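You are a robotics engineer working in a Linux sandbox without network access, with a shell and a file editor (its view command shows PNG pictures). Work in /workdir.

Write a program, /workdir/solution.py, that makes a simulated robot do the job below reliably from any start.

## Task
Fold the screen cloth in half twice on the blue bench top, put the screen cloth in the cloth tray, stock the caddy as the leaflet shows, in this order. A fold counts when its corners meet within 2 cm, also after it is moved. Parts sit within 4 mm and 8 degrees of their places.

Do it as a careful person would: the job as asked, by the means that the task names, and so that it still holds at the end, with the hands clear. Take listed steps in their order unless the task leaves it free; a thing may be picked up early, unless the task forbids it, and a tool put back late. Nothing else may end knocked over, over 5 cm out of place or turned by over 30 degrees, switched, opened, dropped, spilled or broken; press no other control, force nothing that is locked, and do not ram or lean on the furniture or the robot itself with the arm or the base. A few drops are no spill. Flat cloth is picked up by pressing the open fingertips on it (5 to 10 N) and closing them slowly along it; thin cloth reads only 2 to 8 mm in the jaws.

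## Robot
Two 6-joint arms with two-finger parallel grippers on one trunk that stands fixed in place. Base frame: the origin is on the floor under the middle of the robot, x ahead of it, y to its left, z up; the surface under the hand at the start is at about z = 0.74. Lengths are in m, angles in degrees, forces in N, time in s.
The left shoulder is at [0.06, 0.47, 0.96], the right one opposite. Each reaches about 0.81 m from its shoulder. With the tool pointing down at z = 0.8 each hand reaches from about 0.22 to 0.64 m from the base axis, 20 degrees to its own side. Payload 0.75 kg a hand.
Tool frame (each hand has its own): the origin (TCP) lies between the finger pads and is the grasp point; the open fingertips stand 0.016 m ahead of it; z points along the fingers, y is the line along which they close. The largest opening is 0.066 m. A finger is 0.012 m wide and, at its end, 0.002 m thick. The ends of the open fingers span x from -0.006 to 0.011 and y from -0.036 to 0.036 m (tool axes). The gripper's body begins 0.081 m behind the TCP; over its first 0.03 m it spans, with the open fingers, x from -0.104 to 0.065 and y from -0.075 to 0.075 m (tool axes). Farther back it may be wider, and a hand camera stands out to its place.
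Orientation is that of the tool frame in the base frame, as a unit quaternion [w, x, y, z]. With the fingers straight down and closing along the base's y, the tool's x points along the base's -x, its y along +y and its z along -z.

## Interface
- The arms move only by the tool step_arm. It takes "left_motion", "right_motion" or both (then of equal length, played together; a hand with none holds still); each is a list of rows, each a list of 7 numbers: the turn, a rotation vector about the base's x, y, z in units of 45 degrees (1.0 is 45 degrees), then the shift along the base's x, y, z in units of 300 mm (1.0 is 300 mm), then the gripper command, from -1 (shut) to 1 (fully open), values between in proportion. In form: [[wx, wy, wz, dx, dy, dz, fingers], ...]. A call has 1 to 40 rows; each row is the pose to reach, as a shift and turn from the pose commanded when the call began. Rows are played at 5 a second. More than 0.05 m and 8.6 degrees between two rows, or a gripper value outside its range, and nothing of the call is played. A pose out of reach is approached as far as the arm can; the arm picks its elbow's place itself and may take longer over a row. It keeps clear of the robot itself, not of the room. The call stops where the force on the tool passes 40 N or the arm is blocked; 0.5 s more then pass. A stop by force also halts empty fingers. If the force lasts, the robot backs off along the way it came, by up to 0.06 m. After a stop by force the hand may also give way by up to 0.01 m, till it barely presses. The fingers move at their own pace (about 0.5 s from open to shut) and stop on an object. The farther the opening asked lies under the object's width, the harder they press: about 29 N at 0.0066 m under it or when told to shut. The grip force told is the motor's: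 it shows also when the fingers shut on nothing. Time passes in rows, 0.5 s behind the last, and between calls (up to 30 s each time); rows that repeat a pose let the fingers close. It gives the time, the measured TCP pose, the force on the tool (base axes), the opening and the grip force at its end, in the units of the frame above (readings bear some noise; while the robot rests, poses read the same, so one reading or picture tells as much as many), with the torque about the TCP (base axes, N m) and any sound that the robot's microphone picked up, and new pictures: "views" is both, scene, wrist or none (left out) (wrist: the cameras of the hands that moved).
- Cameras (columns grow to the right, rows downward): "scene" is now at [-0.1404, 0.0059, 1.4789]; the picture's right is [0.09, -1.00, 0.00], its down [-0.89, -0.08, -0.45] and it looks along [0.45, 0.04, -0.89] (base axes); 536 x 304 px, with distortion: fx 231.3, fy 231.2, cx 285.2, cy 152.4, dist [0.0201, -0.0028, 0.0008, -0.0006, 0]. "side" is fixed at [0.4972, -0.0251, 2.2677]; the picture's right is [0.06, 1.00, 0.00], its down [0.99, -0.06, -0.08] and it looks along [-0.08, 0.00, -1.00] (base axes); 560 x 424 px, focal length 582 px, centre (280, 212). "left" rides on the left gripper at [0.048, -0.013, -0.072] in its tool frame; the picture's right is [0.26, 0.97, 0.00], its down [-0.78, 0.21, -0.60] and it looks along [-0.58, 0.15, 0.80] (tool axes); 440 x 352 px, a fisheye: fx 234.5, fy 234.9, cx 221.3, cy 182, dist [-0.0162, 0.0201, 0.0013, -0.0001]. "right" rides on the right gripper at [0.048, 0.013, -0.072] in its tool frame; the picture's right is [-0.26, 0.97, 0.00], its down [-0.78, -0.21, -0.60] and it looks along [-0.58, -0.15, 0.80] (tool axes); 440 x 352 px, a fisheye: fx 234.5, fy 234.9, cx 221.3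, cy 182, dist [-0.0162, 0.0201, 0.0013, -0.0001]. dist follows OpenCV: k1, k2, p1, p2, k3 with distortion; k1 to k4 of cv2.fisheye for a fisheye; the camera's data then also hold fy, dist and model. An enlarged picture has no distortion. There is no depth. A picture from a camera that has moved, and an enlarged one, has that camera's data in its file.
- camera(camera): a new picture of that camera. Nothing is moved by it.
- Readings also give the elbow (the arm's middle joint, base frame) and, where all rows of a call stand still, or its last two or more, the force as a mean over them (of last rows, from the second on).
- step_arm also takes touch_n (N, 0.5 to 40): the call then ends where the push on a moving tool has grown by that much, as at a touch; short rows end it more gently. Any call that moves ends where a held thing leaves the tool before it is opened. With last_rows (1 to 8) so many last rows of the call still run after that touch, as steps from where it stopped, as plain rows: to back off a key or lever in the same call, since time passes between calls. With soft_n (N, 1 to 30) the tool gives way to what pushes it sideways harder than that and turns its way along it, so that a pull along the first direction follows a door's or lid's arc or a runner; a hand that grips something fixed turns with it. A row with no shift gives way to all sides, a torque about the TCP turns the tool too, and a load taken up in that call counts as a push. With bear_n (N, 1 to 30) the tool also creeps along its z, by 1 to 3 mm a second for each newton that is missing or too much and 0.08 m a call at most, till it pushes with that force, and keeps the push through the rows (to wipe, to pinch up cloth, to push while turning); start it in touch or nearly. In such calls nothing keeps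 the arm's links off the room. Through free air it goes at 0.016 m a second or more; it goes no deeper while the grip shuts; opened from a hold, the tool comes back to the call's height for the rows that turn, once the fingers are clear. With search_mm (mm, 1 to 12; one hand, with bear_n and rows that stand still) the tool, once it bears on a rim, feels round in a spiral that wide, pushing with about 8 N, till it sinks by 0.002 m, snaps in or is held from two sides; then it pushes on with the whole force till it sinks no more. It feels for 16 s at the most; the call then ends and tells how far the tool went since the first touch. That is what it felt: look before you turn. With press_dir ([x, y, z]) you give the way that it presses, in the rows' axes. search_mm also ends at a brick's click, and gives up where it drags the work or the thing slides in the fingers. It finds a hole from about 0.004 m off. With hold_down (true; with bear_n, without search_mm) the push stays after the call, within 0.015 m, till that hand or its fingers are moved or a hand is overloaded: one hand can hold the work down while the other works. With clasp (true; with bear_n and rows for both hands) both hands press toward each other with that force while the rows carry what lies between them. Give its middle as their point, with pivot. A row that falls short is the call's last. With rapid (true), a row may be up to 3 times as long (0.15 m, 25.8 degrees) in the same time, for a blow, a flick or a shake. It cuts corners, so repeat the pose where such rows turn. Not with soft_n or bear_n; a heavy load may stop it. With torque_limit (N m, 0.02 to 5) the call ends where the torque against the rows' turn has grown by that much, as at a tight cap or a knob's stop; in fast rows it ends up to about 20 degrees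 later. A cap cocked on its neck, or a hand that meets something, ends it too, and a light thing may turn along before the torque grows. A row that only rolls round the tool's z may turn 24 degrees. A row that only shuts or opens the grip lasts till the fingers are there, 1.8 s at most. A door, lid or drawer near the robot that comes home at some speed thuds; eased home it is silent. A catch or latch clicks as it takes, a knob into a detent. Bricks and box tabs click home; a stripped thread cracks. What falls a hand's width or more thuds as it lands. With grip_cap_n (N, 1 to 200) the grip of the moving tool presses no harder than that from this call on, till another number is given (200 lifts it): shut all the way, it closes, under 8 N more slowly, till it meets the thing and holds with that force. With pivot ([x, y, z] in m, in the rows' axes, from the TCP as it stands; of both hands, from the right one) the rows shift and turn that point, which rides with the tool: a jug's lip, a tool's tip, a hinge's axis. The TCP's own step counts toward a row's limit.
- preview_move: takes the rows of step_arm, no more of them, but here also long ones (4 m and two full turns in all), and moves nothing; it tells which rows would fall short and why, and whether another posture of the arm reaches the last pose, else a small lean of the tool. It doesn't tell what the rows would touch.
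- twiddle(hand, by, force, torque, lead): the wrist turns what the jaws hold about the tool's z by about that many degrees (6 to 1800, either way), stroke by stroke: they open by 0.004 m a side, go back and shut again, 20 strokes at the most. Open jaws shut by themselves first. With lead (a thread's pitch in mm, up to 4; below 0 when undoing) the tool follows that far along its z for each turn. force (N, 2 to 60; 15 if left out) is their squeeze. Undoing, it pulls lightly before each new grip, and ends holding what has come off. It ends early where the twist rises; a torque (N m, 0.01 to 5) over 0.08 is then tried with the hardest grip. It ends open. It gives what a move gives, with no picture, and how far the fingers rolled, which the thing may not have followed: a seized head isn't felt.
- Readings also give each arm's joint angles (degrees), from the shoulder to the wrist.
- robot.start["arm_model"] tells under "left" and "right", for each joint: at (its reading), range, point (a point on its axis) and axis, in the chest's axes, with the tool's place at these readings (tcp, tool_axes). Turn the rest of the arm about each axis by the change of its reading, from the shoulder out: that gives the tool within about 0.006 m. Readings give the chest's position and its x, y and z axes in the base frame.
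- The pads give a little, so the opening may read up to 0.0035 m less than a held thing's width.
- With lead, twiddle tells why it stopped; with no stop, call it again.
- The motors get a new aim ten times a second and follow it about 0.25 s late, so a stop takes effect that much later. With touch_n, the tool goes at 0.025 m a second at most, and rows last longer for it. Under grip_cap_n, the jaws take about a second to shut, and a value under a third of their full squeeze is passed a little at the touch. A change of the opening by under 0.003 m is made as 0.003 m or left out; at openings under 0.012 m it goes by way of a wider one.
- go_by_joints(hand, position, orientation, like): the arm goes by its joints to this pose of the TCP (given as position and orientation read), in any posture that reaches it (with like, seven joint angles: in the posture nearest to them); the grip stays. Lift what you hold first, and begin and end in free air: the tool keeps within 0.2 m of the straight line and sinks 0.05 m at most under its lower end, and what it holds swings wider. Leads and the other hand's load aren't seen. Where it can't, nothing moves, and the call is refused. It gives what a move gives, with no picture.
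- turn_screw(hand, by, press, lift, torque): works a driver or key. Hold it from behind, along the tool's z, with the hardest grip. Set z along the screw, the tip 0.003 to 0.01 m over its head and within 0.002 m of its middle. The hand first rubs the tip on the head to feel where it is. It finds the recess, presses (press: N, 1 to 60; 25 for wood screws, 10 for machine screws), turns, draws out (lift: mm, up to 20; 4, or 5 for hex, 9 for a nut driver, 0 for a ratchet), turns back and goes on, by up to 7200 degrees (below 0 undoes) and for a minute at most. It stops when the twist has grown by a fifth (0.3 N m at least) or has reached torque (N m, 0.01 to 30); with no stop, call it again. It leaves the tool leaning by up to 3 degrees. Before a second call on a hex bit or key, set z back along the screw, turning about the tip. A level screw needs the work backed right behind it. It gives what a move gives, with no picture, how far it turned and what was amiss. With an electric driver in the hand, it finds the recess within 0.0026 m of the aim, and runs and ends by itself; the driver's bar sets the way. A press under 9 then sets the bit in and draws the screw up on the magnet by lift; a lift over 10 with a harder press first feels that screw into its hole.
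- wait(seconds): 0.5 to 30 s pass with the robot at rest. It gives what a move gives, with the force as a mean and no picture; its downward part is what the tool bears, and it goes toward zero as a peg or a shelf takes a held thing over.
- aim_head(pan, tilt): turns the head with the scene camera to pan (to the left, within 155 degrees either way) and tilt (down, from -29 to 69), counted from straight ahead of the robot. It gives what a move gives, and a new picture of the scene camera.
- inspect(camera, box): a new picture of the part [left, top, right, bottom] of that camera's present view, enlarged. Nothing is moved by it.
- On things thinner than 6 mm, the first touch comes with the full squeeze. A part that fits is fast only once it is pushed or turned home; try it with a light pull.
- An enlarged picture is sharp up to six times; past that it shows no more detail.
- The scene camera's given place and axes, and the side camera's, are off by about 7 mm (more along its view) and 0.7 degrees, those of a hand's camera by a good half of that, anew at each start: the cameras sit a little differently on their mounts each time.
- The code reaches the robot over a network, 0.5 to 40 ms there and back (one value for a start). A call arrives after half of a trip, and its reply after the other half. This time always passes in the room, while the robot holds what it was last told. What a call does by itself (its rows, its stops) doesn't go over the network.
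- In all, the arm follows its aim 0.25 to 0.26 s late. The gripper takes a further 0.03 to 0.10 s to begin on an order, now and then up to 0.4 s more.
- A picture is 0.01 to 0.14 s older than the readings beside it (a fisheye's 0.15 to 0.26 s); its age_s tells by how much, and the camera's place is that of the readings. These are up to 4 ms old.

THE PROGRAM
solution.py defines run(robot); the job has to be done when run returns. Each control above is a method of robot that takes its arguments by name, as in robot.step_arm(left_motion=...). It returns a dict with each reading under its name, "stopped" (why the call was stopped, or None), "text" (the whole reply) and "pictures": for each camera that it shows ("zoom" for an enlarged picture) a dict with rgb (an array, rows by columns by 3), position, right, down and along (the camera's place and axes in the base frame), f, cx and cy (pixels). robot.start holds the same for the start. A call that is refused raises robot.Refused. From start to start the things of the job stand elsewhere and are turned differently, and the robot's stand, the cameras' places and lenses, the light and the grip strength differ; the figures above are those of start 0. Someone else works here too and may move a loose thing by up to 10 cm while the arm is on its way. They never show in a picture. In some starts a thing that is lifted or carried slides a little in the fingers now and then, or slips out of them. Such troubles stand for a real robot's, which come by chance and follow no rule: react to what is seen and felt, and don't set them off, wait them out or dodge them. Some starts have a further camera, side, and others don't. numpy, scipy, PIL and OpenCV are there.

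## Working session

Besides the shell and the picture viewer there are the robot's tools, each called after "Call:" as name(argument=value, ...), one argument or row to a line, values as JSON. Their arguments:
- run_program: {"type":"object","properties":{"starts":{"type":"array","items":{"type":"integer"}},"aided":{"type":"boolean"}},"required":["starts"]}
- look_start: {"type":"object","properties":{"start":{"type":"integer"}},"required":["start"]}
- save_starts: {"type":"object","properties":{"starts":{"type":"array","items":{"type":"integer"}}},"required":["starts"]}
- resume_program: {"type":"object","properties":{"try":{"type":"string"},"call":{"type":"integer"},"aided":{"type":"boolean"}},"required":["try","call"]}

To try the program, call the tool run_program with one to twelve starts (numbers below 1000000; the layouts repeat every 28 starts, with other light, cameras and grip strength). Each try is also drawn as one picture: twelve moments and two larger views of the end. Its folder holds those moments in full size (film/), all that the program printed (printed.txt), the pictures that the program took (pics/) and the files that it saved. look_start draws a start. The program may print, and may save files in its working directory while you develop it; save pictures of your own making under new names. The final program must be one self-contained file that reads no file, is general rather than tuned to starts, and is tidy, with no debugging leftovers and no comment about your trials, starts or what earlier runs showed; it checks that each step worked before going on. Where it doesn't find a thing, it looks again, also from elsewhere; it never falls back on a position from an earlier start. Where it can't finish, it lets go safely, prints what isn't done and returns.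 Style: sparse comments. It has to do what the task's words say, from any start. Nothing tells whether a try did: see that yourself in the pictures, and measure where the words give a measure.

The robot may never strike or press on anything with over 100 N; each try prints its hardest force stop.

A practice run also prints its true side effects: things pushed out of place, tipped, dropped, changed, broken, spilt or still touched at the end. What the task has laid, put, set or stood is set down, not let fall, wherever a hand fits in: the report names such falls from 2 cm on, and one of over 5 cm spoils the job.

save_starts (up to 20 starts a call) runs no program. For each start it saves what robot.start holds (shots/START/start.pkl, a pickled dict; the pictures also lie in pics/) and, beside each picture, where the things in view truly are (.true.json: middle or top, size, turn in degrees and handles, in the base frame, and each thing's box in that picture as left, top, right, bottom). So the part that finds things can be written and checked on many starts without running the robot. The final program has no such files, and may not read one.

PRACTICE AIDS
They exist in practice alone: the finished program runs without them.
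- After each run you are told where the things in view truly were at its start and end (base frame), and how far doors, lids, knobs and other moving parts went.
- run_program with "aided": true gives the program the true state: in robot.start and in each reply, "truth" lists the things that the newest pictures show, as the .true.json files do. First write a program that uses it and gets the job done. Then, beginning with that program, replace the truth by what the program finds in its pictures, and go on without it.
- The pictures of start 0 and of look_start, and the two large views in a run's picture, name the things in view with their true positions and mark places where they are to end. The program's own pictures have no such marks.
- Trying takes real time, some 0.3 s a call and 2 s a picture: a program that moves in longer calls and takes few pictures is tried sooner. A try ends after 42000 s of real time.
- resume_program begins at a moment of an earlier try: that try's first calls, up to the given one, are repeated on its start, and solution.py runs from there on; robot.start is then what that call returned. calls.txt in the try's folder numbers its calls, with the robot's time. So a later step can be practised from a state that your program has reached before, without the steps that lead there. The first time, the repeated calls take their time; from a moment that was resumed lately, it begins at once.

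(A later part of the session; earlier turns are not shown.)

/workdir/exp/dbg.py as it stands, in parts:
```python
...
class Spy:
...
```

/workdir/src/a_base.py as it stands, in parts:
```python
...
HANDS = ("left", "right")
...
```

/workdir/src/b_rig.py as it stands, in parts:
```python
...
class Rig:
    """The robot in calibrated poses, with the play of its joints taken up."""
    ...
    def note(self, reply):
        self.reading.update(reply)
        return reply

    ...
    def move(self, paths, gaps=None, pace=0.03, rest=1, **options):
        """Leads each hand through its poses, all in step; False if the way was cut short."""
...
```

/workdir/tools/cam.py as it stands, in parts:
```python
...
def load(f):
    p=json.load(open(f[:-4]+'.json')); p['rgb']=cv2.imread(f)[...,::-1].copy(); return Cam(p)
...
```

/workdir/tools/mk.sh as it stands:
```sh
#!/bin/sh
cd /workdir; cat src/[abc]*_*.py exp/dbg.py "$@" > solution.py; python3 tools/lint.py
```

View /workdir/v/m.png

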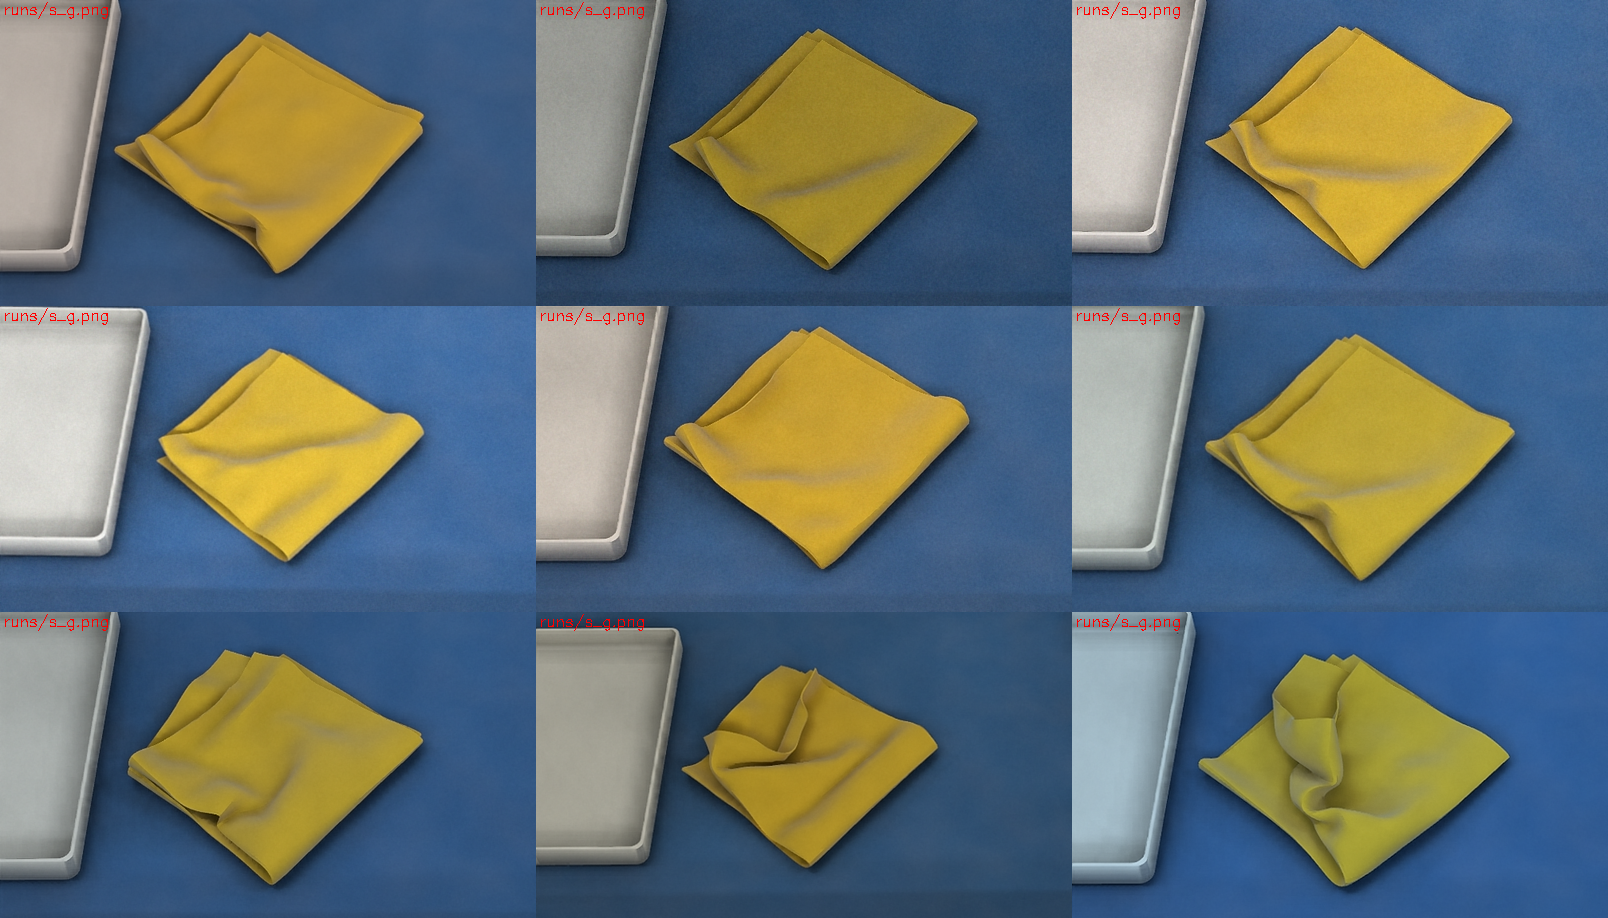

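View /workdir/v/m2.png

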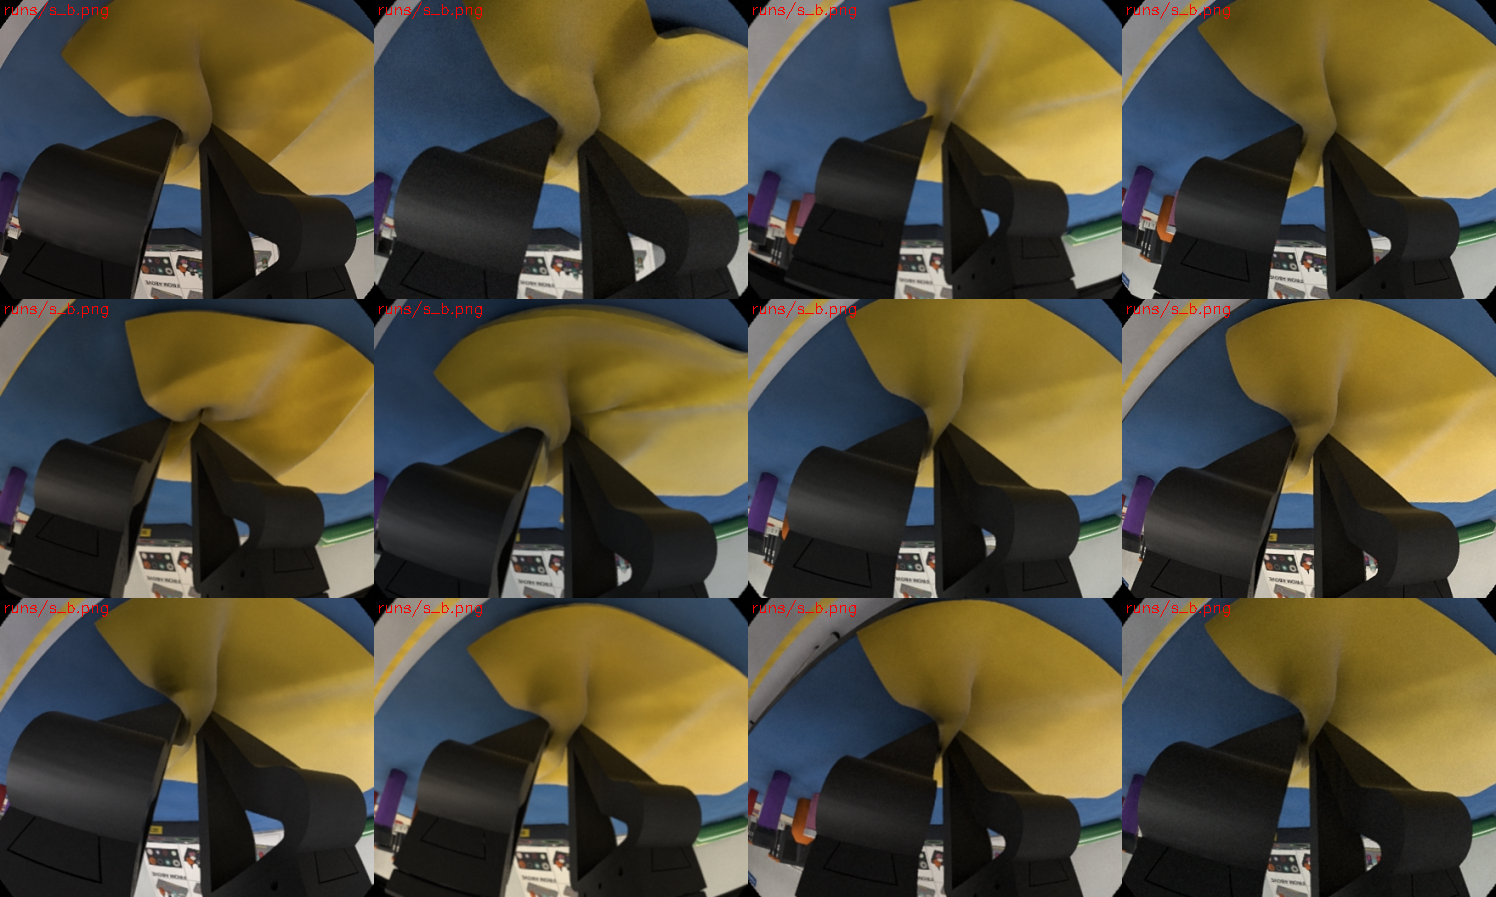

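```bash
cd /workdir; for k in 22 50 78 106 134 162 274; do echo "== $k"; awk '/^u0/,/^u3/' runs/021_start$k/log.txt | cut -c1-170; done; python3 - <<'E'
import json
T=json.load(open('shots/0/pics/000_scene.true.json'))
for t in (T if isinstance(T,list) else T['things']):
    if 'cloth' in t['name']: print(t)
E
```

```text
== 22
u0 [300.   1.  -0. 295.] [-65. -67. -73. -75.]
  step left aim 33.8 got 31.8 roll -0.1 [2.3, -7.3, 2.9]
  step left aim 28.8 got 22.9 roll 0.2 [-4.0, 9.4, 12.3]
STOP call 32 stopped in row 2 (left hand): the force on the tool passed its limit at 40 N (the readings are from after the stop); the commanded pose is now the measured o
  step left aim 19.9 got 23.5 roll 0.9 [0.9, 0.7, 2.1]
bear # 32 left [  0.291  -0.074   0.763 -40.623  19.817   3.003] gap 0.0638 F [0.9, 0.7, 2.1] 0.2
err [ 0.      0.0002  0.0017 -1.1755 -0.1705  0.8749]
shut # 33 left [  0.311  -0.046   0.762 -41.414  19.872   4.528] gap 0.0106 F [-0.4, -3.9, -0.6] 13.9
shift 34.6
u1 [300.  22.  12. 296.] [-65. -30. -41. -74.]
u2 [306. 120. 108. 301.] [-66. -48. -41. -75.]
end # 37 left [  0.427   0.1     0.779 -34.589  20.084 -11.295] gap 0.0028 F [2.5, -2.8, 4.8] 18.8
u3 [306. 220. 210. 301.] [-66. -54. -49. -75.]
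== 50
u0 [300.   2.  -0. 297.] [-67. -68. -72. -73.]
  step left aim 33.8 got 32.9 roll 0.0 [1.3, -7.5, 2.1]
  step left aim 29.9 got 23.1 roll 0.2 [-3.2, 3.6, 10.8]
  step left aim 20.1 got 23.4 roll 0.6 [-8.9, 23.0, 17.6]
  step left aim 20.4 got 23.1 roll -0.3 [-5.9, 15.0, 19.2]
  step left aim 20.1 got 22.9 roll -0.4 [-4.1, 6.8, 22.4]
  step left aim 19.9 got 22.9 roll -0.4 [-0.9, -4.6, 22.9]
  step left aim 22.6 got 22.8 roll -0.7 [-5.2, 10.2, 17.3]
  step left aim 22.5 got 22.9 roll -0.7 [-5.4, 8.4, 14.1]
  step left aim 22.6 got 23.2 roll -0.1 [-5.0, 11.3, 16.0]
bear # 36 left [  0.293  -0.075   0.763 -38.794  20.226   2.021] gap 0.0644 F [-5.0, 11.3, 16.0] 1.2
err [-0.0003 -0.0015  0.0014  0.3074  0.2389 -0.1075]
shut # 37 left [  0.311  -0.05    0.762 -41.524  20.32    4.656] gap 0.0106 F [-0.8, -17.6, 16.8] 16.3
shift 31.1
u1 [300.  21.  13. 295.] [-67. -42. -44. -73.]
u2 [300.  42. 136. 295.] [-67. -41. -36. -74.]
end # 41 left [  0.428   0.1     0.775 -34.039  19.564 -11.009] gap 0.0086 F [1.9, -3.0, 5.4] 18.4
u3 [300.  86. 212. 295.] [-67. -46. -52. -74.]
== 78
u0 [299.   1.  -0. 293.] [-65. -70. -70. -75.]
  step left aim 33.8 got 26.5 roll 0.3 [-2.6, 3.6, 6.5]
  step left aim 23.5 got 25.9 roll 0.1 [-7.0, 15.3, 13.8]
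  step left aim 22.9 got 25.2 roll -0.7 [0.6, -7.6, 15.2]
  step left aim 24.9 got 25.5 roll -0.6 [-0.9, -0.5, 6.2]
  step left aim 25.2 got 26.2 roll -0.1 [4.8, -12.9, 1.9]
  step left aim 23.2 got 25.9 roll -0.0 [3.3, -13.2, 13.9]
  step left aim 22.9 got 25.9 roll -0.0 [-3.6, 9.2, 12.9]
bear # 34 left [  0.285  -0.071   0.766 -40.603  20.537   2.084] gap 0.0643 F [-3.6, 9.2, 12.9] 0.0
err [ 0.0002 -0.001   0.0041 -0.0205  0.5501 -0.044 ]
shut # 35 left [  0.303  -0.046   0.765 -42.193  20.368   3.913] gap 0.007 F [-1.3, -12.5, 11.1] 13.1
shift 30.2
u1 [320.  35.  22. 315.] [-68. -54. -60. -77.]
u2 [320.  35. 159. 314.] [-68. -42. -60. -78.]
end # 39 left [  0.436   0.118   0.773 -36.013  18.947 -10.674] gap 0.0022 F [4.2, -2.5, 4.9] 19.4
u3 [320. 108. 247. 314.] [-68. -92. -66. -78.]
== 106
u0 [301.   2.  -0. 297.] [-67. -70. -70. -73.]
  step left aim 33.8 got 28.3 roll -0.0 [2.6, -8.9, 2.0]
  step left aim 25.3 got 22.6 roll 0.4 [0.3, -2.7, 15.2]
  step left aim 19.6 got 22.8 roll 0.6 [-9.5, 24.7, 18.9]
  step left aim 19.8 got 22.6 roll 0.1 [-5.9, 13.6, 20.6]
bear # 38 left [  0.289  -0.075   0.763 -39.846  20.287   2.208] gap 0.0625 F [-5.9, 13.6, 20.6] 0.1
err [ 0.0003 -0.0013  0.0008 -0.4584  0.2994  0.0796]
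shut # 39 left [  0.306  -0.058   0.762 -40.247  21.582   2.377] gap 0.011 F [-2.5, -12.9, 11.2] 20.6
shift 23.7
u1 [297.  18.  10. 284.] [-66. -47. -44. -75.]
u2 [298. 143. 132. 285.] [-65. -36. -27. -76.]
end # 43 left [  0.425   0.1     0.776 -34.595  19.815 -10.894] gap 0.0041 F [3.4, -2.6, 3.9] 7.4
u3 [298. 226. 211. 285.] [-65. -37. -30. -76.]
== 134
u0 [300.   0.  -0. 294.] [-67. -69. -71. -73.]
  step left aim 33.8 got 24.6 roll 0.4 [1.1, -6.4, 6.7]
  step left aim 21.6 got 23.5 roll -0.2 [-6.5, 16.0, 15.8]
  step left aim 20.5 got 23.4 roll -0.2 [-6.6, 18.0, 15.9]
bear # 30 left [  0.29   -0.074   0.763 -39.713  20.308   1.96 ] gap 0.0639 F [-6.6, 18.0, 15.9] 0.0
err [ 0.0002 -0.0023  0.0016  0.0663  0.3205 -0.1684]
shut # 31 left [  0.308  -0.05    0.762 -41.122  20.83    3.268] gap 0.0099 F [-1.6, -13.4, 12.5] 15.0
shift 29.8
u1 [300.  30.  18. 294.] [-67. -49. -47. -73.]
u2 [300. 144. 132. 294.] [-67. -34. -42. -73.]
end # 35 left [  0.428   0.102   0.779 -34.872  19.832 -11.156] gap 0.0034 F [3.2, -2.9, 4.1] 21.3
u3 [300. 226. 216. 294.] [-67. -35. -45. -73.]
== 162
u0 [300.   0.  -0. 297.] [-66. -68. -72. -74.]
  step left aim 33.8 got 32.5 roll -0.1 [0.3, -4.9, 3.3]
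  step left aim 29.5 got 23.3 roll 0.0 [-4.7, 8.4, 13.7]
STOP call 31 stopped in row 2 (left hand): the force on the tool passed its limit at 40 N (the readings are from after the stop); the commanded pose is now the measured o
  step left aim 20.3 got 23.9 roll 0.8 [0.1, 2.3, 3.7]
bear # 31 left [  0.291  -0.074   0.764 -40.545  19.947   2.92 ] gap 0.0636 F [0.1, 2.3, 3.7] 0.3
err [-0.0009  0.0003  0.0021 -1.2926 -0.0404  0.7916]
shut # 32 left [  0.312  -0.047   0.764 -41.644  20.161   4.683] gap 0.0073 F [0.8, -8.9, -0.5] 16.9
shift 33.9
u1 [300.  24.  30. 288.] [-66. -46. -56. -76.]
u2 [300. 128. 122. 288.] [-66. -57. -55. -76.]
end # 36 left [  0.423   0.094   0.777 -34.474  19.868 -11.321] gap 0.0042 F [-1.2, 0.1, 3.5] 18.9
u3 [300. 220. 226. 288.] [-66. -61. -64. -76.]
== 274
u0 [300.  -0.   2. 295.] [-76. -76. -84. -84.]
  step left aim 33.8 got 30.8 roll 0.3 [-0.1, -2.1, 2.6]
  step left aim 27.8 got 24.2 roll 0.1 [-6.1, 17.0, 12.6]
  step left aim 21.2 got 24.5 roll 0.5 [-8.7, 21.2, 21.1]
  step left aim 21.5 got 24.4 roll 0.1 [-8.4, 18.8, 23.6]
STOP call 31 stopped in row 2 (left hand): the force on the tool passed its limit at 40 N (the readings are from after the stop); the commanded pose is now the measured o
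  step left aim 21.4 got 24.4 roll -0.2 [-0.6, 2.5, 3.6]
bear # 31 left [  0.282  -0.072   0.764 -39.303  20.433   1.942] gap 0.0557 F [-0.6, 2.5, 3.6] 0.1
err [ 0.0004 -0.001   0.0026 -0.0058  0.4454 -0.1867]
shut # 32 left [  0.295  -0.055   0.764 -40.383  20.62    3.567] gap 0.0096 F [2.4, -14.8, 1.1] 18.9
shift 21.8
u1 [300.   9.   4. 294.] [-76. -55. -65. -84.]
u2 [300.  27. 134. 294.] [-76. -35. -57. -85.]
end # 36 left [  0.421   0.107   0.779 -34.361  19.939 -10.982] gap 0.0085 F [2.5, -2.4, 4.7] 20.4
u3 [300.  86. 218. 294.] [-76. -41. -67. -85.]
{'name': 'screen cloth', 'centre': [0.464, 0.05, 0.741], 'corners': [[0.616, -0.091, 0.742], [0.608, 0.198, 0.741], [0.311, 0.196, 0.741], [0.317, -0.102, 0.741]], 'top_z': 0.75, 'own_corners': [[0.311, 0.196, 0.741], [0.317, -0.102, 0.741], [0.616, -0.091, 0.742], [0.608, 0.198, 0.741]], 'lies_open': 1.0, 'box': [246, 75, 325, 137]}
{'name': 'cloth tray inside', 'top': [0.435, 0.36, 0.744], 'size': [0.212, 0.212], 'yaw': -90.0}
```

```bash
cd /workdir; for r in 015 016 017 018 019 020; do for d in runs/${r}_start*; do echo "$d $(cat $d/printed.txt | grep -v '^$' | head -4 | cut -c1-75 | tr '\n' '|')"; done; done; ls exp; cat exp/e10.py exp/e15.py | head -60
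```

```text
runs/015_start106 fold1 03:[-9.  3.  1.] 12:[-8. -1.  2.] 01:[ -3. 298.  -1.] 32:[ -2. 294.  |462.2627446651459|
runs/015_start134 fold1 03:[-13.   2.   0.] 12:[-1. -1.  1.] 01:[-11. 299.  -1.] 32:[  1. 296|419.14879512786865|
runs/015_start162 fold1 03:[-2.  3. -1.] 12:[-3.  1.  0.] 01:[  0. 299.   0.] 32:[ -1. 297.  |448.8333029747009|
runs/015_start22 fold1 03:[-10.   2.   1.] 12:[-9.  3.  2.] 01:[ 15. 296.  -1.] 32:[ 16. 297|429.79655027389526|
runs/015_start50 fold1 03:[-7.  3.  1.] 12:[-8.  2.  2.] 01:[  2. 298.  -1.] 32:[  1. 297.  |396.8672614097595|
runs/015_start78 fold1 03:[-15.   1.  -1.] 12:[-8. -1.  1.] 01:[  1. 298.  -1.] 32:[  8. 296|460.86144971847534|
runs/016_start106 fold1 03:[-7.  3.  1.] 12:[-5.  0.  2.] 01:[ -5. 298.  -1.] 32:[ -3. 295.  |340.08679485321045|
runs/016_start134 fold1 03:[24. 13.  1.] 12:[ 1. 11.  2.] 01:[  0. 298.   0.] 32:[-23. 296.  |380.44765043258667|
runs/016_start162 fold1 03:[13.  3.  1.] 12:[20.  0.  2.] 01:[  0. 297.   0.] 32:[  7. 294.  |376.11366295814514|
runs/016_start22 fold1 03:[-7. -2. -1.] 12:[-7. -2.  0.] 01:[ 17. 297.   0.] 32:[ 17. 297.  |636.3405563831329|
runs/016_start50 fold1 03:[-10.   3.   1.] 12:[-8.  1.  2.] 01:[  4. 298.  -1.] 32:[  6. 296|471.38688588142395|
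runs/016_start78 fold1 03:[-6.  3.  1.] 12:[-10.   2.   2.] 01:[  4. 298.  -1.] 32:[  0. 297|334.6610608100891|
runs/017_start106 fold1 03:[-5.  3.  0.] 12:[-4.  0. -1.] 01:[ -1. 299.   0.] 32:[  0. 296.  |fold2 [0.0023, 0.0] 03:[ 15. 119.   0.] 12:[ -13. -171.  -14.] 01:[-11. 274|
runs/017_start134 fold1 03:[ 1.  0. -2.] 12:[ 0. -5. -2.] 01:[-12. 298.   0.] 32:[-13. 293.  |fold2 [0.0023, 0.002] 03:[ -4. -43.   1.] 12:[-17.  36.  -9.] 01:[ 2. -4.  |
runs/017_start162 fold1 03:[-3.  3. -1.] 12:[-6.  0. -2.] 01:[ -3. 299.   0.] 32:[ -6. 296.  |fold2 [0.0032, 0.0] 03:[ 12. -20.   0.] 12:[-59.  68.   6.] 01:[37.  8. -7.|
runs/017_start22 fold1 03:[-3.  4. -1.] 12:[ 0.  0. -2.] 01:[ -3. 299.   0.] 32:[  0. 295.  |fold2 [0.0031, 0.0] 03:[  1. -25.   0.] 12:[ 2. 39.  0.] 01:[15. 21.  0.] 3|
runs/017_start50 fold1 03:[-3.  4. -1.] 12:[ 0.  1. -2.] 01:[ -3. 299.   0.] 32:[  0. 296.  |fold2 [0.0034, 0.0] 03:[ 10. -34.   0.] 12:[ 5. 30.  1.] 01:[-6. 82. -1.] 3|
runs/017_start78 fold1 03:[-7.  3.  0.] 12:[-5.  0. -1.] 01:[  3. 299.   0.] 32:[  5. 296.  |fold2 [0.0028, 0.0] 03:[ 5. 15. -5.] 12:[11. 55.  1.] 01:[20. 88. 13.] 32:[|
runs/018_start106 fold1 03:[ 0.  6. -1.] 12:[-2.  2. -2.] 01|fold2 0.0031 03:[ 2. 10. -1.] 12:[-10. -17.   8.] 01:[-3. -4. -8.] 32:[-15.|
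runs/018_start134 fold1 03:[-1.  6.  0.] 12:[ 1.  1. -2.] 01|fold2 0.0022 03:[-1.  6.  0.] 12:[ -83. -196.  -15.] 01:[ 91. 193.   0.] 32|
runs/018_start162 fold1 03:[-1.  7. -1.] 12:[-5.  5. -2.] 01|fold2 0.0034 03:[-1.  8.  0.] 12:[-12. -14.   5.] 01:[16. 19. -8.] 32:[ 5. |
runs/018_start22 fold1 03:[ 0.  7. -1.] 12:[-3.  2. -2.] 01|fold2 0.0025 03:[ 2. 12. -1.] 12:[-1. 11.  7.] 01:[ 30.   2. -41.] 32:[ 27.|
runs/018_start50 fold1 03:[-2.  5.  0.] 12:[ 1.  1. -2.] 01|fold2 0.0032 03:[-1.  9.  0.] 12:[-12. -19.   9.] 01:[ 23.  21. -13.] 32:[1|
runs/018_start78 fold1 03:[-2.  6. -1.] 12:[-1.  2. -2.] 01|fold2 0.0025 03:[ 1. 12. -1.] 12:[-83. -64.   3.] 01:[92. 38. -7.] 32:[  8.|
runs/019_start106 fold1 03:[-1.  8.  0.] 12:[ 0.  2. -2.] 01|fold2 0.0032 (-9 -6 1) (4 3 1) (-18 5 13) max 25|tray 0.0077 (-1 -8 5) (16 -2 4) (-2 -7 11) max 20 231|
runs/019_start134 fold1 03:[-1.  7. -1.] 12:[-4.  3. -3.] 01|fold2 0.0088 (-4 -5 1) (8 6 0) (-9 11 6) max 19|tray 0.0043 (63 -30 4) (62 -32 5) (50 -23 22) max 70 223|
runs/019_start162 fold1 03:[-4.  7.  0.] 12:[-1.  3. -2.] 01|fold2 0.0032 (-5 -8 0) (12 3 0) (-17 4 19) max 35|tray 0.0032 (1 5 4) (32 12 5) (-15 -18 16) max 57 226|
runs/019_start22 fold1 03:[-3. 11.  0.] 12:[-1.  4. -2.] 01|fold2 0.0034 (-7 -8 0) (-4 0 2) (-28 -1 16) max 33|tray 0.0022 (-6 -7 4) (33 -20 4) (1 -34 9) max 41 262|
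runs/019_start50 fold1 03:[-1.  7.  0.] 12:[ 0.  1. -2.] 01|fold2 0.0032 (-9 -5 1) (8 16 0) (-20 10 7) max 30|tray 0.0028 (6 20 13) (-34 13 4) (-1 41 15) max 45 252|
runs/019_start78 fold1 03:[ 20. -28.   1.] 12:[-12.  -9.  -|fold2 0.0043 (10 27 1) (4 22 3) (-80 70 7) max 106|tray 0.0099 (38 27 0) (242 -12 4) (180 51 7) max 242 225|
runs/020_start106 fold1 03:[-2.  9.  0.] 12:[-1.  2. -2.] 01|fold2 0.0092 (-5 -7 0) (6 11 1) (-12 17 6) max 25|tray 0.007 (-1 -10 4) (6 10 5) (-6 8 12) max 21|
runs/020_start134 fold1 03:[-2.  5.  0.] 12:[-2.  1.  0.] 01|fold2 0.0023 (-2 -5 0) (-71 11 14) (-94 90 7) max 133|tray 0.0074 (5 -6 4) (-58 -0 20) (-85 88 11) max 130|
runs/020_start162 fold1 03:[-3.  7.  0.] 12:[ 0.  1. -2.] 01|fold2 0.0032 (-6 -7 0) (22 7 0) (8 -2 8) max 32|tray 0.005 (2 -2 6) (39 6 4) (33 -2 5) max 39|
runs/020_start190 fold1 03:[-3.  8.  0.] 12:[ 1.  3. -2.] 01|fold2 0.0032 (-8 -8 0) (-3 0 5) (-24 1 16) max 29|tray 0.0041 (-4 -13 4) (9 -6 5) (-9 -18 17) max 25|
runs/020_start218 fold1 03:[ 1.  2. -2.] 12:[-2.  0. -3.] 01|fold2 0.0043 (-4 -0 2) (-4 6 3) (-20 11 7) max 24|tray 0.0043 (10 0 4) (11 5 5) (-5 4 16) max 20|
runs/020_start22 fold1 03:[  6. -21.   0.] 12:[-21.  -1.  -|fold2 0.0034 (13 17 0) (5 10 2) (1 33 12) max 35|tray 0.0042 (14 13 4) (4 -3 4) (-6 7 15) max 24|
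runs/020_start246 fold1 03:[-2.  5. -2.] 12:[-3.  2. -2.] 01|fold2 0.0033 (-5 -5 1) (18 1 0) (0 3 8) max 24|tray 0.0042 (2 -6 5) (26 -12 4) (12 -14 8) max 29|
runs/020_start274 fold1 03:[-2.  3.  0.] 12:[-6.  3.  0.] 01|fold2 0.0032 (-5 -5 0) (18 2 1) (-2 9 13) max 24|tray 0.0045 (-0 -11 4) (20 -10 4) (5 -8 9) max 22|
runs/020_start302 fold1 03:[  6. -19.   1.] 12:[-23.   1.   |fold2 0.0032 (9 15 1) (-1 14 3) (-11 31 9) max 34|tray 0.0044 (15 7 4) (1 2 7) (2 15 13) max 18|
runs/020_start330 fold1 03:[ 1. -3. -1.] 12:[-6.  0. -2.] 01|fold2 0.0035 (-1 2 2) (-4 8 3) (-20 12 10) max 26|tray 0.007 (2 2 5) (1 6 7) (-5 6 11) max 10|
runs/020_start50 fold1 03:[ 21. -14.  -2.] 12:[ 25. -13.  -|fold2 0.0032 (-8 24 2) (-2 34 3) (-22 4 5) max 37|tray 0.004 (4 23 4) (4 24 10) (-20 -13 9) max 44|
runs/020_start78 fold1 03:[-3.  8.  0.] 12:[ 0.  4. -2.] 01|fold2 0.0028 (-5 -8 0) (-78 -2 13) (-89 24 5) max 92|tray 0.0049 (1 -3 5) (-81 -5 22) (-96 16 9) max 99|
com.py
com2.py
dbg.py
e1.py
e10.py
e11.py
e12.py
e13.py
e14.py
e15.py
e16.py
e2.py
e3.py
e4.py
e5.py
e6.py
e7.py
e8.py
e9.py
lib.py
def run(robot):
    rng=np.random.default_rng(START)
    rig=Rig(Spy(robot)); t0=time.time()
    scene,C=prepare(rig); D=(C-tc(rig)[:,:2]).mean(0)
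    fold1(rig,C,c=np.array([0.40,0.02]),back=False)
    for it in range(6):
        gap=rng.choice([0.05,0.064,0.064]); depth=rng.choice([0.002,0.005]); rows=int(rng.choice([1,8])); tl=rng.choice([0,0,20,35]); sk=rng.choice([0,0,-30]); ins=rng.choice([0.016,0.026])
        T=tc(rig); Q=T[:,:2]+D; A,B=(Q[0]+Q[3])/2,(Q[1]+Q[2])/2; u=unit(B-A); v=left_of(u)
        edge=max(((Q[0]+Q[1])/2,(Q[3]+Q[2])/2),key=lambda p:p@v)
        pt=edge+v*(ins+gap/2*abs(np.sin(np.radians(sk))))
        f=lambda z:{'left':tip_pose(pt,z,bearing(v)+sk,tl)}
        rig.move({'right':PARK['right'],'left':f(0.85)['left']},pace=0.04)
        pinch(rig,f(CLOTH_Z+0.002),gap,depth,rows); g1=rig.gap('left'); fz=rig.reading['left_force'][2]; ro=rig.pose('left')[5]
        rig.move(f(0.80),pace=0.012); g2=rig.gap('left'); shot(rig,'l%d'%it,pt,0.17); T1=tc(rig); mv=((T1-T)[:,:2]@u*1000).round()
        log('R gap',gap,'d',depth,'rows',rows,'tl',tl,'sk',sk,'ins',ins,'Fz',fz,'roll %.1f'%ro,'g',g1,g2,'mv',mv[[0,1]],mv[[3,2]],'len',round(norm(B-A),3),'e',(norm(Q[0]-Q[3])*1000).round(),(norm(Q[1]-Q[2])*1000).round())
        rig.move(f(CLOTH_Z+0.008),pace=0.012); rig.grip({'left':gap},rows=3,grip_cap_n=200)
        rig.move(f(0.85)); rig.zoom(box(pt,0.17)); Q=tc(rig)[:,:2]+D
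        a=min(Q[0],Q[3],key=lambda p:-p@u)+u*0.02+v*0.03; b=min(Q[1],Q[2],key=lambda p:p@u)-u*0.02+v*0.03
        need=(0.30-min((Q[1]-Q[0])@u,(Q[2]-Q[3])@u))/2+0.008
        g=lambda k,z:{'left':tip_pose(a-u*k,z,bearing(u)),'right':tip_pose(b+u*k,z,bearing(-u))}
        rig.move(g(0,0.85),{h:0.025 for h in HANDS}); rig.move(g(0,0.752),pace=0.015); rig.press(g(0,CLOTH_Z),0.002)
        rig.move(g(need,CLOTH_Z-0.001),pace=0.008); rig.move(g(need,0.85)); shot(rig,'f%d'%it,pt,0.17)
    print(time.time()-t0)
def release(rig,h,pose,s1,z0,lean,mode,base):
    sl=np.sin(np.radians(lean)); cl=np.cos(np.radians(lean))
    if mode=='std':
        rig.move({h:[pose(s1+0.006,base+z0+0.008,lean)]},{h:0.03},pace=0.003,grip_cap_n=200)
        rig.move({h:[pose(s1+0.03,base+0.04,lean),pose(s1+0.06,base+0.09,lean)]},pace=0.008)
    if mode=='front':
        rig.move({h:[pose(s1-0.014*cl,base+z0+0.014*sl,lean)]},{h:0.03},pace=0.02,grip_cap_n=200)
        rig.move({h:[pose(s1+0.05,base+z0+0.014*sl,lean),pose(s1+0.07,base+0.09,lean)]},pace=0.008)
    if mode=='fwd':
        rig.move({h:[pose(s1+0.015,base+z0+0.015*sl,lean)]},{h:0.03},pace=0.02,grip_cap_n=200)
        rig.move({h:[pose(s1+0.06,base+z0+0.015*sl,lean),pose(s1+0.07,base+0.09,lean)]},pace=0.008)
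    if mode=='drop':
        rig.grip({h:0.066},rest=3,grip_cap_n=200)
        rig.move({h:[pose(s1+0.04,base+z0+0.01,lean),pose(s1+0.06,base+0.12,lean)]},pace=0.012)
    if mode=='pin':
        rig.press({h:pose(s1,base+0.004,lean)},0.003); z=rig.pose(h)[2]-pose(s1,0,lean)[2]
        rig.move({h:[pose(s1+0.015,z+0.012*sl,lean)]},{h:0.03},pace=0.02,grip_cap_n=200)
        rig.move({h:[pose(s1+0.03,z+0.02,lean),pose(s1+0.06,z+0.03,lean),pose(s1+0.07,base+0.09,lean)]},pace=0.008)
    if mode=='iron':
        rig.move({h:[pose(s1+0.015,base+z0+0.015*sl,lean)]},{h:0.03},pace=0.02,grip_cap_n=200)
        rig.move({h:[pose(s1+0.02,base+0.007,0),pose(s1+0.075,base+0.007,0),pose(s1+0.08,base+0.09,0)]},pace=0.008)
    if mode=='up':
        rig.grip({h:0.03},rows=4,rest=2,grip_cap_n=200); rig.move({h:raised(rig.pose(h),0.1)},pace=0.015)
def fold2(rig,D,d,gap=0.064,inset=0.07,lean=25,pre=0.010,peak=0.105,z0=0.018,mode='std',roll=2.0,far=0.002):
    h='left'; Q=tc(rig)[:,:2]+D; A,B=(Q[0]+Q[3])/2,(Q[1]+Q[2])/2; u=unit(A-B); v=left_of(u)*np.sign(left_of(u)@d)
    end=B+v*inset+u*min((Q[1]-B)@u,(Q[2]-B)@u); hd=bearing(-v); tilt=20
    U=lambda tag:log(tag,((tc(rig)[:,:2]+D-end)@u*1000).round(),((tc(rig)[:,:2]+D-end)@v*1000).round())
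    pose=lambda s,z,ln:tip_pose(end+u*s,z,hd,tilt,lean_to(u,ln)); U('u0'); r0=rel(rig,u,v)
    edge_pinch(rig,h,pose(gap/2-0.006,CLOTH_Z+0.003,-roll),-u,gap,pre=pre); wshot(rig,'b',h); U('u1')
    s0=(rig.pose(h)[:2]-end)@u; mid=0.15
    rig.move({h:[pose(s0+0.01,BENCH+0.035,0),pose(s0+0.045,BENCH+0.075,lean*0.2),pose(mid,BENCH+peak,lean*0.5)]},pace=0.015); g=rig.gap(h); shot(rig,'d',end+u*0.2,0.13,0.76); U('u2')
    Q=tc(rig)[:,:2]+D; s1=((Q[0]+Q[3])/2-end)@u-s0+far
    rig.move({h:[pose(s1-0.05,BENCH+0.075,lean*0.8),pose(s1-0.015,BENCH+0.017+z0,lean),pose(s1,BENCH+z0,lean)]},pace=0.012); st(rig,'end',h); shot(rig,'e',end+u*0.22,0.11); U('u3')
    release(rig,h,pose,s1,z0,lean,mode,BENCH)
    rig.move({h:rig.pose(h)+[0,0.1,0.15,0,0,0]})
    shot(rig,'g',end+u*0.22,0.11); U('u4'); print('fold2',g,rel(rig,u,v)); return u,v
def carry(rig,D,u,v,top=0.075,pre=0.010,lean=0,mode='up',z0=0.016,roll=4,inset=0.07,gap=0.064):
```

```bash
cd /workdir; head -c 1500 runs/021_start22/calls.txt; echo; sed -n 28,34p runs/021_start22/calls.txt | cut -c1-400; python3 - <<'E'
for m in ('numba','jax','torch','warp','sklearn','matplotlib'):
    try: __import__(m); print(m,'yes')
    except Exception as e: print(m,'no')
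E
```

```text
1 3.4 s step_arm
2 4.4 s aim_head
3 4.5 s inspect
4 9.0 s step_arm
5 9.0 s camera
6 9.1 s camera
7 12.4 s step_arm
8 12.4 s camera
9 12.4 s camera
10 16.0 s step_arm
11 17.6 s step_arm
12 18.5 s step_arm
13 19.4 s step_arm
14 20.4 s step_arm
15 21.3 s step_arm
16 22.3 s step_arm
17 23.2 s step_arm
18 24.1 s step_arm
19 28.2 s step_arm
20 31.3 s step_arm
21 34.1 s step_arm
22 36.0 s step_arm
23 41.2 s step_arm
24 43.8 s step_arm
25 45.5 s step_arm
26 49.4 s step_arm
27 49.5 s inspect
28 53.6 s step_arm
29 55.0 s step_arm
30 55.9 s step_arm
31 56.8 s step_arm
32 57.9 s step_arm
33 60.4 s step_arm
34 60.4 s camera
35 63.4 s step_arm
36 63.4 s inspect
37 66.6 s step_arm
38 66.6 s inspect
39 67.5 s step_arm
40 71.5 s step_arm
41 73.6 s step_arm
42 73.6 s inspect
43 76.0 s step_arm
44 77.3 s step_arm
45 78.2 s step_arm
46 79.2 s step_arm
47 80.1 s step_arm
48 81.0 s step_arm
49 82.0 s step_arm
50 82.9 s step_arm
51 83.8 s step_arm
52 85.3 s step_arm
53 86.7 s step_arm
54 88.6 s step_arm
55 88.6 s inspect
56 90.4 s step_arm
57 91.7 s step_arm
58 92.7 s step_arm
59 93.6 s step_arm
60 94.5 s step_arm
61 95.5 s step_arm
62 96.4 s step_arm
63 97.3 s step_arm
64 98.2 s step_arm
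65 99.2 s step_arm
66 100.7 s step_arm
67 102.0 s step_arm
68 104.0 s step_arm
69 104.0 s inspect
70 105.5 s step_arm
71 106.9 s step_arm
72 108.0 s step_arm
73 108.9 s step_arm
74 109.9 s step_arm
75 110.8 s step_arm
76 111.7 s step_arm
77 112.7 s step_arm
78 113.6 s step_arm
79 116.1 s step_arm
80 116.2 s camera
28 53.6 s step_arm
29 55.0 s step_arm
30 55.9 s step_arm
31 56.8 s step_arm
32 57.9 s step_arm
33 60.4 s step_arm
34 60.4 s camera
numba no
jax no
torch no
warp no
sklearn no
matplotlib no
```

```bash
cd /workdir; python3 - <<'E'
import sys; sys.path.insert(0,'tools')
import json,pickle
T=json.load(open('shots/22/pics/000_side.true.json'))
for t in (T if isinstance(T,list) else T['things']): print(t['name'],t.get('centre',t.get('top',t.get('middle'))))
E
cat > exp/e17.py <<'E'
def run(robot):
    rig=Rig(Spy(robot)); L=[]
    rig.move({'left':[0.33,0.02,0.86,-40,0,0],'right':[0.33,-0.27,0.86,0,0,0]})
    def raw(d,n=1,rest=2,tag=''):
        d=np.array(d,float); rows=[[*(d[:3]*k/45),*(d[3:]*k/300),1.0] for k in list(np.arange(1,n+1)/n)+[1]*rest]
        r=rig.note(robot.step_arm(left_motion=rows,right_motion=rows)); L.append((tag,d,{k:v for k,v in r.items() if k not in('pictures','truth','text')}))
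    raw([0]*6,tag='0')
    raw([0,0,0,0,0,30],3,tag='up'); raw([0,0,0,0,0,-30],3,tag='down'); raw([0,0,0,0,0,30],3,tag='up')
    for i in range(10): raw([0,0,0,0,0,-3],tag='stair down')
    raw([0,0,0,0,0,-30],1,tag='fast down'); raw([0,0,0,0,0,-2],tag='s'); raw([0,0,0,0,0,-10],10,tag='slow down'); raw([0,0,0,0,0,-2],tag='s')
    for i in range(8): raw([0,0,0,0,0,3],tag='stair up')
    raw([0,0,0,0,0,30],2,tag='up')
    for a in(3,4):
        for s in(1,-1,1):
            d=np.zeros(6); d[a]=25*s; raw(d,3,tag='ax%d'%a)
        for i in range(5):
            d=np.zeros(6); d[a]=-2; raw(d,tag='stair ax%d'%a)
    for a in range(3):
        for s in(1,-2,1):
            d=np.zeros(6); d[a]=4*s; raw(d,2,tag='rot%d'%a)
    z=min(rig.reading[h+'_position'][2] for h in HANDS)
    raw([0,0,0,0,0,(0.785-z)*1000],8,tag='approach')
    for i in range(20):
        raw([0,0,0,0,0,-3],tag='contact')
        if max(rig.reading[h+'_force'][2] for h in HANDS)>27: break
    for i in range(8): raw([0,0,0,0,0,3],tag='release')
    raw([0,0,0,0,0,60],3,tag='away')
    pickle.dump(dict(L=L,model=robot.start['arm_model'],start={k:v for k,v in robot.start.items() if k not in('pictures','truth')}),open('log.pkl','wb'))
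E
tools/mk.sh exp/com.py exp/e17.py
```

```text
screen cloth [0.412, 0.011, 0.741]
blue bench top [0.585, -0.025, 0.74]
cloth tray inside [0.435, 0.31, 0.744]
cleaning caddy [0.577, -0.285, 0.754]
solvent bottle [0.511, -0.472, 0.793]
screen spray [0.366, -0.189, 0.794]
finger cot tube [0.316, -0.332, 0.775]
air blower [0.382, -0.337, 0.794]
swab tube [0.463, -0.348, 0.783]
lens brush [0.312, -0.475, 0.78]
inspection torch [0.297, -0.263, 0.782]
sticker tub [0.367, -0.267, 0.769]
cloth tray [0.435, 0.31, 0.752]
```

```bash
cd /workdir; sed -i "s/'right':\[0.33,-0.27,0.86,0,0,0\]/'right':[0.45,-0.33,1.0,0,0,0]/; s/\[0.33,0.02,0.86,-40,0,0\]/[0.33,0.02+0.1*(K%2),0.86,-40+50*(K%2),0,0]/" exp/e17.py; tools/mk.sh exp/com.py exp/e17.py
```

```text
(no output)
```

Call:
run_program(
  starts=[22,50,78],
  aided=true,
)

```text
start 22: the program ran to its end; ended at 102 s after 82 calls; force stops 0; side effects: none; picture: runs/022_start22/film.png
truly, at the start (base frame, m): screen cloth middle [0.412, 0.011, 0.741], its own corners [[0.261, 0.159, 0.741], [0.263, -0.139, 0.741], [0.562, -0.132, 0.742], [0.558, 0.157, 0.741]], 99% lying open; blue bench top top [0.585, -0.025, 0.74], turned -90.0 degrees; cloth tray inside top [0.435, 0.31, 0.744], turned -90.0 degrees; cleaning caddy middle [0.577, -0.285, 0.754], turned -97.0 degrees; solvent bottle middle [0.511, -0.472, 0.793], turned 170.0 degrees; screen spray middle [0.366, -0.189, 0.794], turned -3.0 degrees; finger cot tube middle [0.316, -0.332, 0.775], turned 171.0 degrees; air blower middle [0.382, -0.337, 0.794], turned 148.0 degrees; swab tube middle [0.463, -0.348, 0.783], turned 85.0 degrees; lens brush middle [0.312, -0.475, 0.78], turned 7.0 degrees; inspection torch middle [0.297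, -0.263, 0.782], turned -175.0 degrees; sticker tub middle [0.367, -0.267, 0.769], turned 161.0 degrees; cloth tray middle [0.435, 0.31, 0.752], turned -90.0 degrees
truly, at the end (base frame, m): screen cloth middle [0.411, 0.011, 0.741], its own corners [[0.261, 0.159, 0.741], [0.263, -0.137, 0.741], [0.56, -0.133, 0.742], [0.558, 0.157, 0.741]], 99% lying open; blue bench top top [0.585, -0.025, 0.74], turned -90.0 degrees; cloth tray inside top [0.435, 0.31, 0.744], turned -90.0 degrees; cleaning caddy middle [0.577, -0.285, 0.754], turned -97.0 degrees; solvent bottle middle [0.511, -0.472, 0.793], turned 170.0 degrees; screen spray middle [0.366, -0.189, 0.794], turned -3.0 degrees; finger cot tube middle [0.316, -0.332, 0.775], turned 171.0 degrees; air blower middle [0.382, -0.337, 0.794], turned 148.0 degrees; swab tube middle [0.463, -0.348, 0.783], turned 85.0 degrees; lens brush middle [0.312, -0.475, 0.78], turned 7.0 degrees; inspection torch middle [0.297, -0.263, 0.782], turned -175.0 degrees; sticker tub middle [0.367, -0.267, 0.769], turned 161.0 degrees; cloth tray middle [0.435, 0.31, 0.752], turned -90.0 degrees; leaflet middle [0.811, -0.232, 0.873], turned -87.0 degrees

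start 50: the program ran to its end; ended at 99 s after 79 calls; force stops 0; side effects: none; picture: runs/022_start50/film.png
truly, at the start (base frame, m): screen cloth middle [0.412, 0.011, 0.741], its own corners [[0.261, 0.159, 0.741], [0.263, -0.139, 0.741], [0.562, -0.132, 0.742], [0.558, 0.157, 0.741]], 99% lying open; blue bench top top [0.585, -0.025, 0.74], turned -90.0 degrees; cloth tray inside top [0.435, 0.31, 0.744], turned -90.0 degrees; cleaning caddy middle [0.577, -0.285, 0.754], turned -97.0 degrees; solvent bottle middle [0.511, -0.472, 0.793], turned 170.0 degrees; screen spray middle [0.366, -0.189, 0.794], turned -3.0 degrees; finger cot tube middle [0.316, -0.332, 0.775], turned 171.0 degrees; air blower middle [0.382, -0.337, 0.794], turned 148.0 degrees; swab tube middle [0.463, -0.348, 0.783], turned 85.0 degrees; lens brush middle [0.312, -0.475, 0.78], turned 7.0 degrees; inspection torch middle [0.297, -0.263, 0.782], turned -175.0 degrees; sticker tub middle [0.367, -0.267, 0.769], turned 161.0 degrees; cloth tray middle [0.435, 0.31, 0.752], turned -90.0 degrees; leaflet middle [0.811, -0.232, 0.873], turned -87.0 degrees
truly, at the end (base frame, m): screen cloth middle [0.412, 0.011, 0.741], its own corners [[0.26, 0.16, 0.741], [0.263, -0.139, 0.741], [0.562, -0.132, 0.742], [0.558, 0.157, 0.741]], 100% lying open; blue bench top top [0.585, -0.025, 0.74], turned -90.0 degrees; cloth tray inside top [0.435, 0.31, 0.744], turned -90.0 degrees; cleaning caddy middle [0.577, -0.285, 0.754], turned -97.0 degrees; solvent bottle middle [0.511, -0.472, 0.793], turned 170.0 degrees; screen spray middle [0.366, -0.189, 0.794], turned -3.0 degrees; finger cot tube middle [0.316, -0.332, 0.775], turned 171.0 degrees; air blower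 middle [0.382, -0.337, 0.794], turned 148.0 degrees; swab tube middle [0.463, -0.348, 0.783], turned 85.0 degrees; lens brush middle [0.312, -0.475, 0.78], turned 7.0 degrees; inspection torch middle [0.297, -0.263, 0.782], turned -175.0 degrees; sticker tub middle [0.367, -0.267, 0.769], turned 161.0 degrees; cloth tray middle [0.435, 0.31, 0.752], turned -90.0 degrees; leaflet middle [0.811, -0.232, 0.873], turned -87.0 degrees

start 78: the program ran to its end; ended at 102 s after 82 calls; force stops 0; side effects: none; picture: runs/022_start78/film.png
truly, at the start (base frame, m): screen cloth middle [0.412, 0.011, 0.741], its own corners [[0.261, 0.159, 0.741], [0.263, -0.139, 0.741], [0.562, -0.132, 0.742], [0.558, 0.157, 0.741]], 99% lying open; blue bench top top [0.585, -0.025, 0.74], turned -90.0 degrees; cloth tray inside top [0.435, 0.31, 0.744], turned -90.0 degrees; cleaning caddy middle [0.577, -0.285, 0.754], turned -97.0 degrees; solvent bottle middle [0.511, -0.472, 0.793], turned 170.0 degrees; screen spray middle [0.366, -0.189, 0.794], turned -3.0 degrees; finger cot tube middle [0.316, -0.332, 0.775], turned 171.0 degrees; air blower middle [0.382, -0.337, 0.794], turned 148.0 degrees; swab tube middle [0.463, -0.348, 0.783], turned 85.0 degrees; lens brush middle [0.312, -0.475, 0.78], turned 7.0 degrees; inspection torch middle [0.297, -0.263, 0.782], turned -175.0 degrees; sticker tub middle [0.367, -0.267, 0.769], turned 161.0 degrees; cloth tray middle [0.435, 0.31, 0.752], turned -90.0 degrees
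truly, at the end (base frame, m): screen cloth middle [0.41, 0.013, 0.741], its own corners [[0.261, 0.161, 0.741], [0.262, -0.135, 0.741], [0.558, -0.132, 0.742], [0.558, 0.156, 0.741]], 100% lying open; blue bench top top [0.585, -0.025, 0.74], turned -90.0 degrees; cloth tray inside top [0.435, 0.31, 0.744], turned -90.0 degrees; cleaning caddy middle [0.577, -0.285, 0.754], turned -97.0 degrees; solvent bottle middle [0.511, -0.472, 0.793], turned 170.0 degrees; screen spray middle [0.366, -0.189, 0.794], turned -3.0 degrees; finger cot tube middle [0.316, -0.332, 0.775], turned 171.0 degrees; air blower middle [0.382, -0.337, 0.794], turned 148.0 degrees; swab tube middle [0.463, -0.348, 0.783], turned 85.0 degrees; lens brush middle [0.312, -0.475, 0.78], turned 7.0 degrees; inspection torch middle [0.297, -0.263, 0.782], turned -175.0 degrees; sticker tub middle [0.367, -0.267, 0.769], turned 161.0 degrees; cloth tray middle [0.435, 0.31, 0.752], turned -90.0 degrees; leaflet middle [0.811, -0.232, 0.873], turned -87.0 degrees
```

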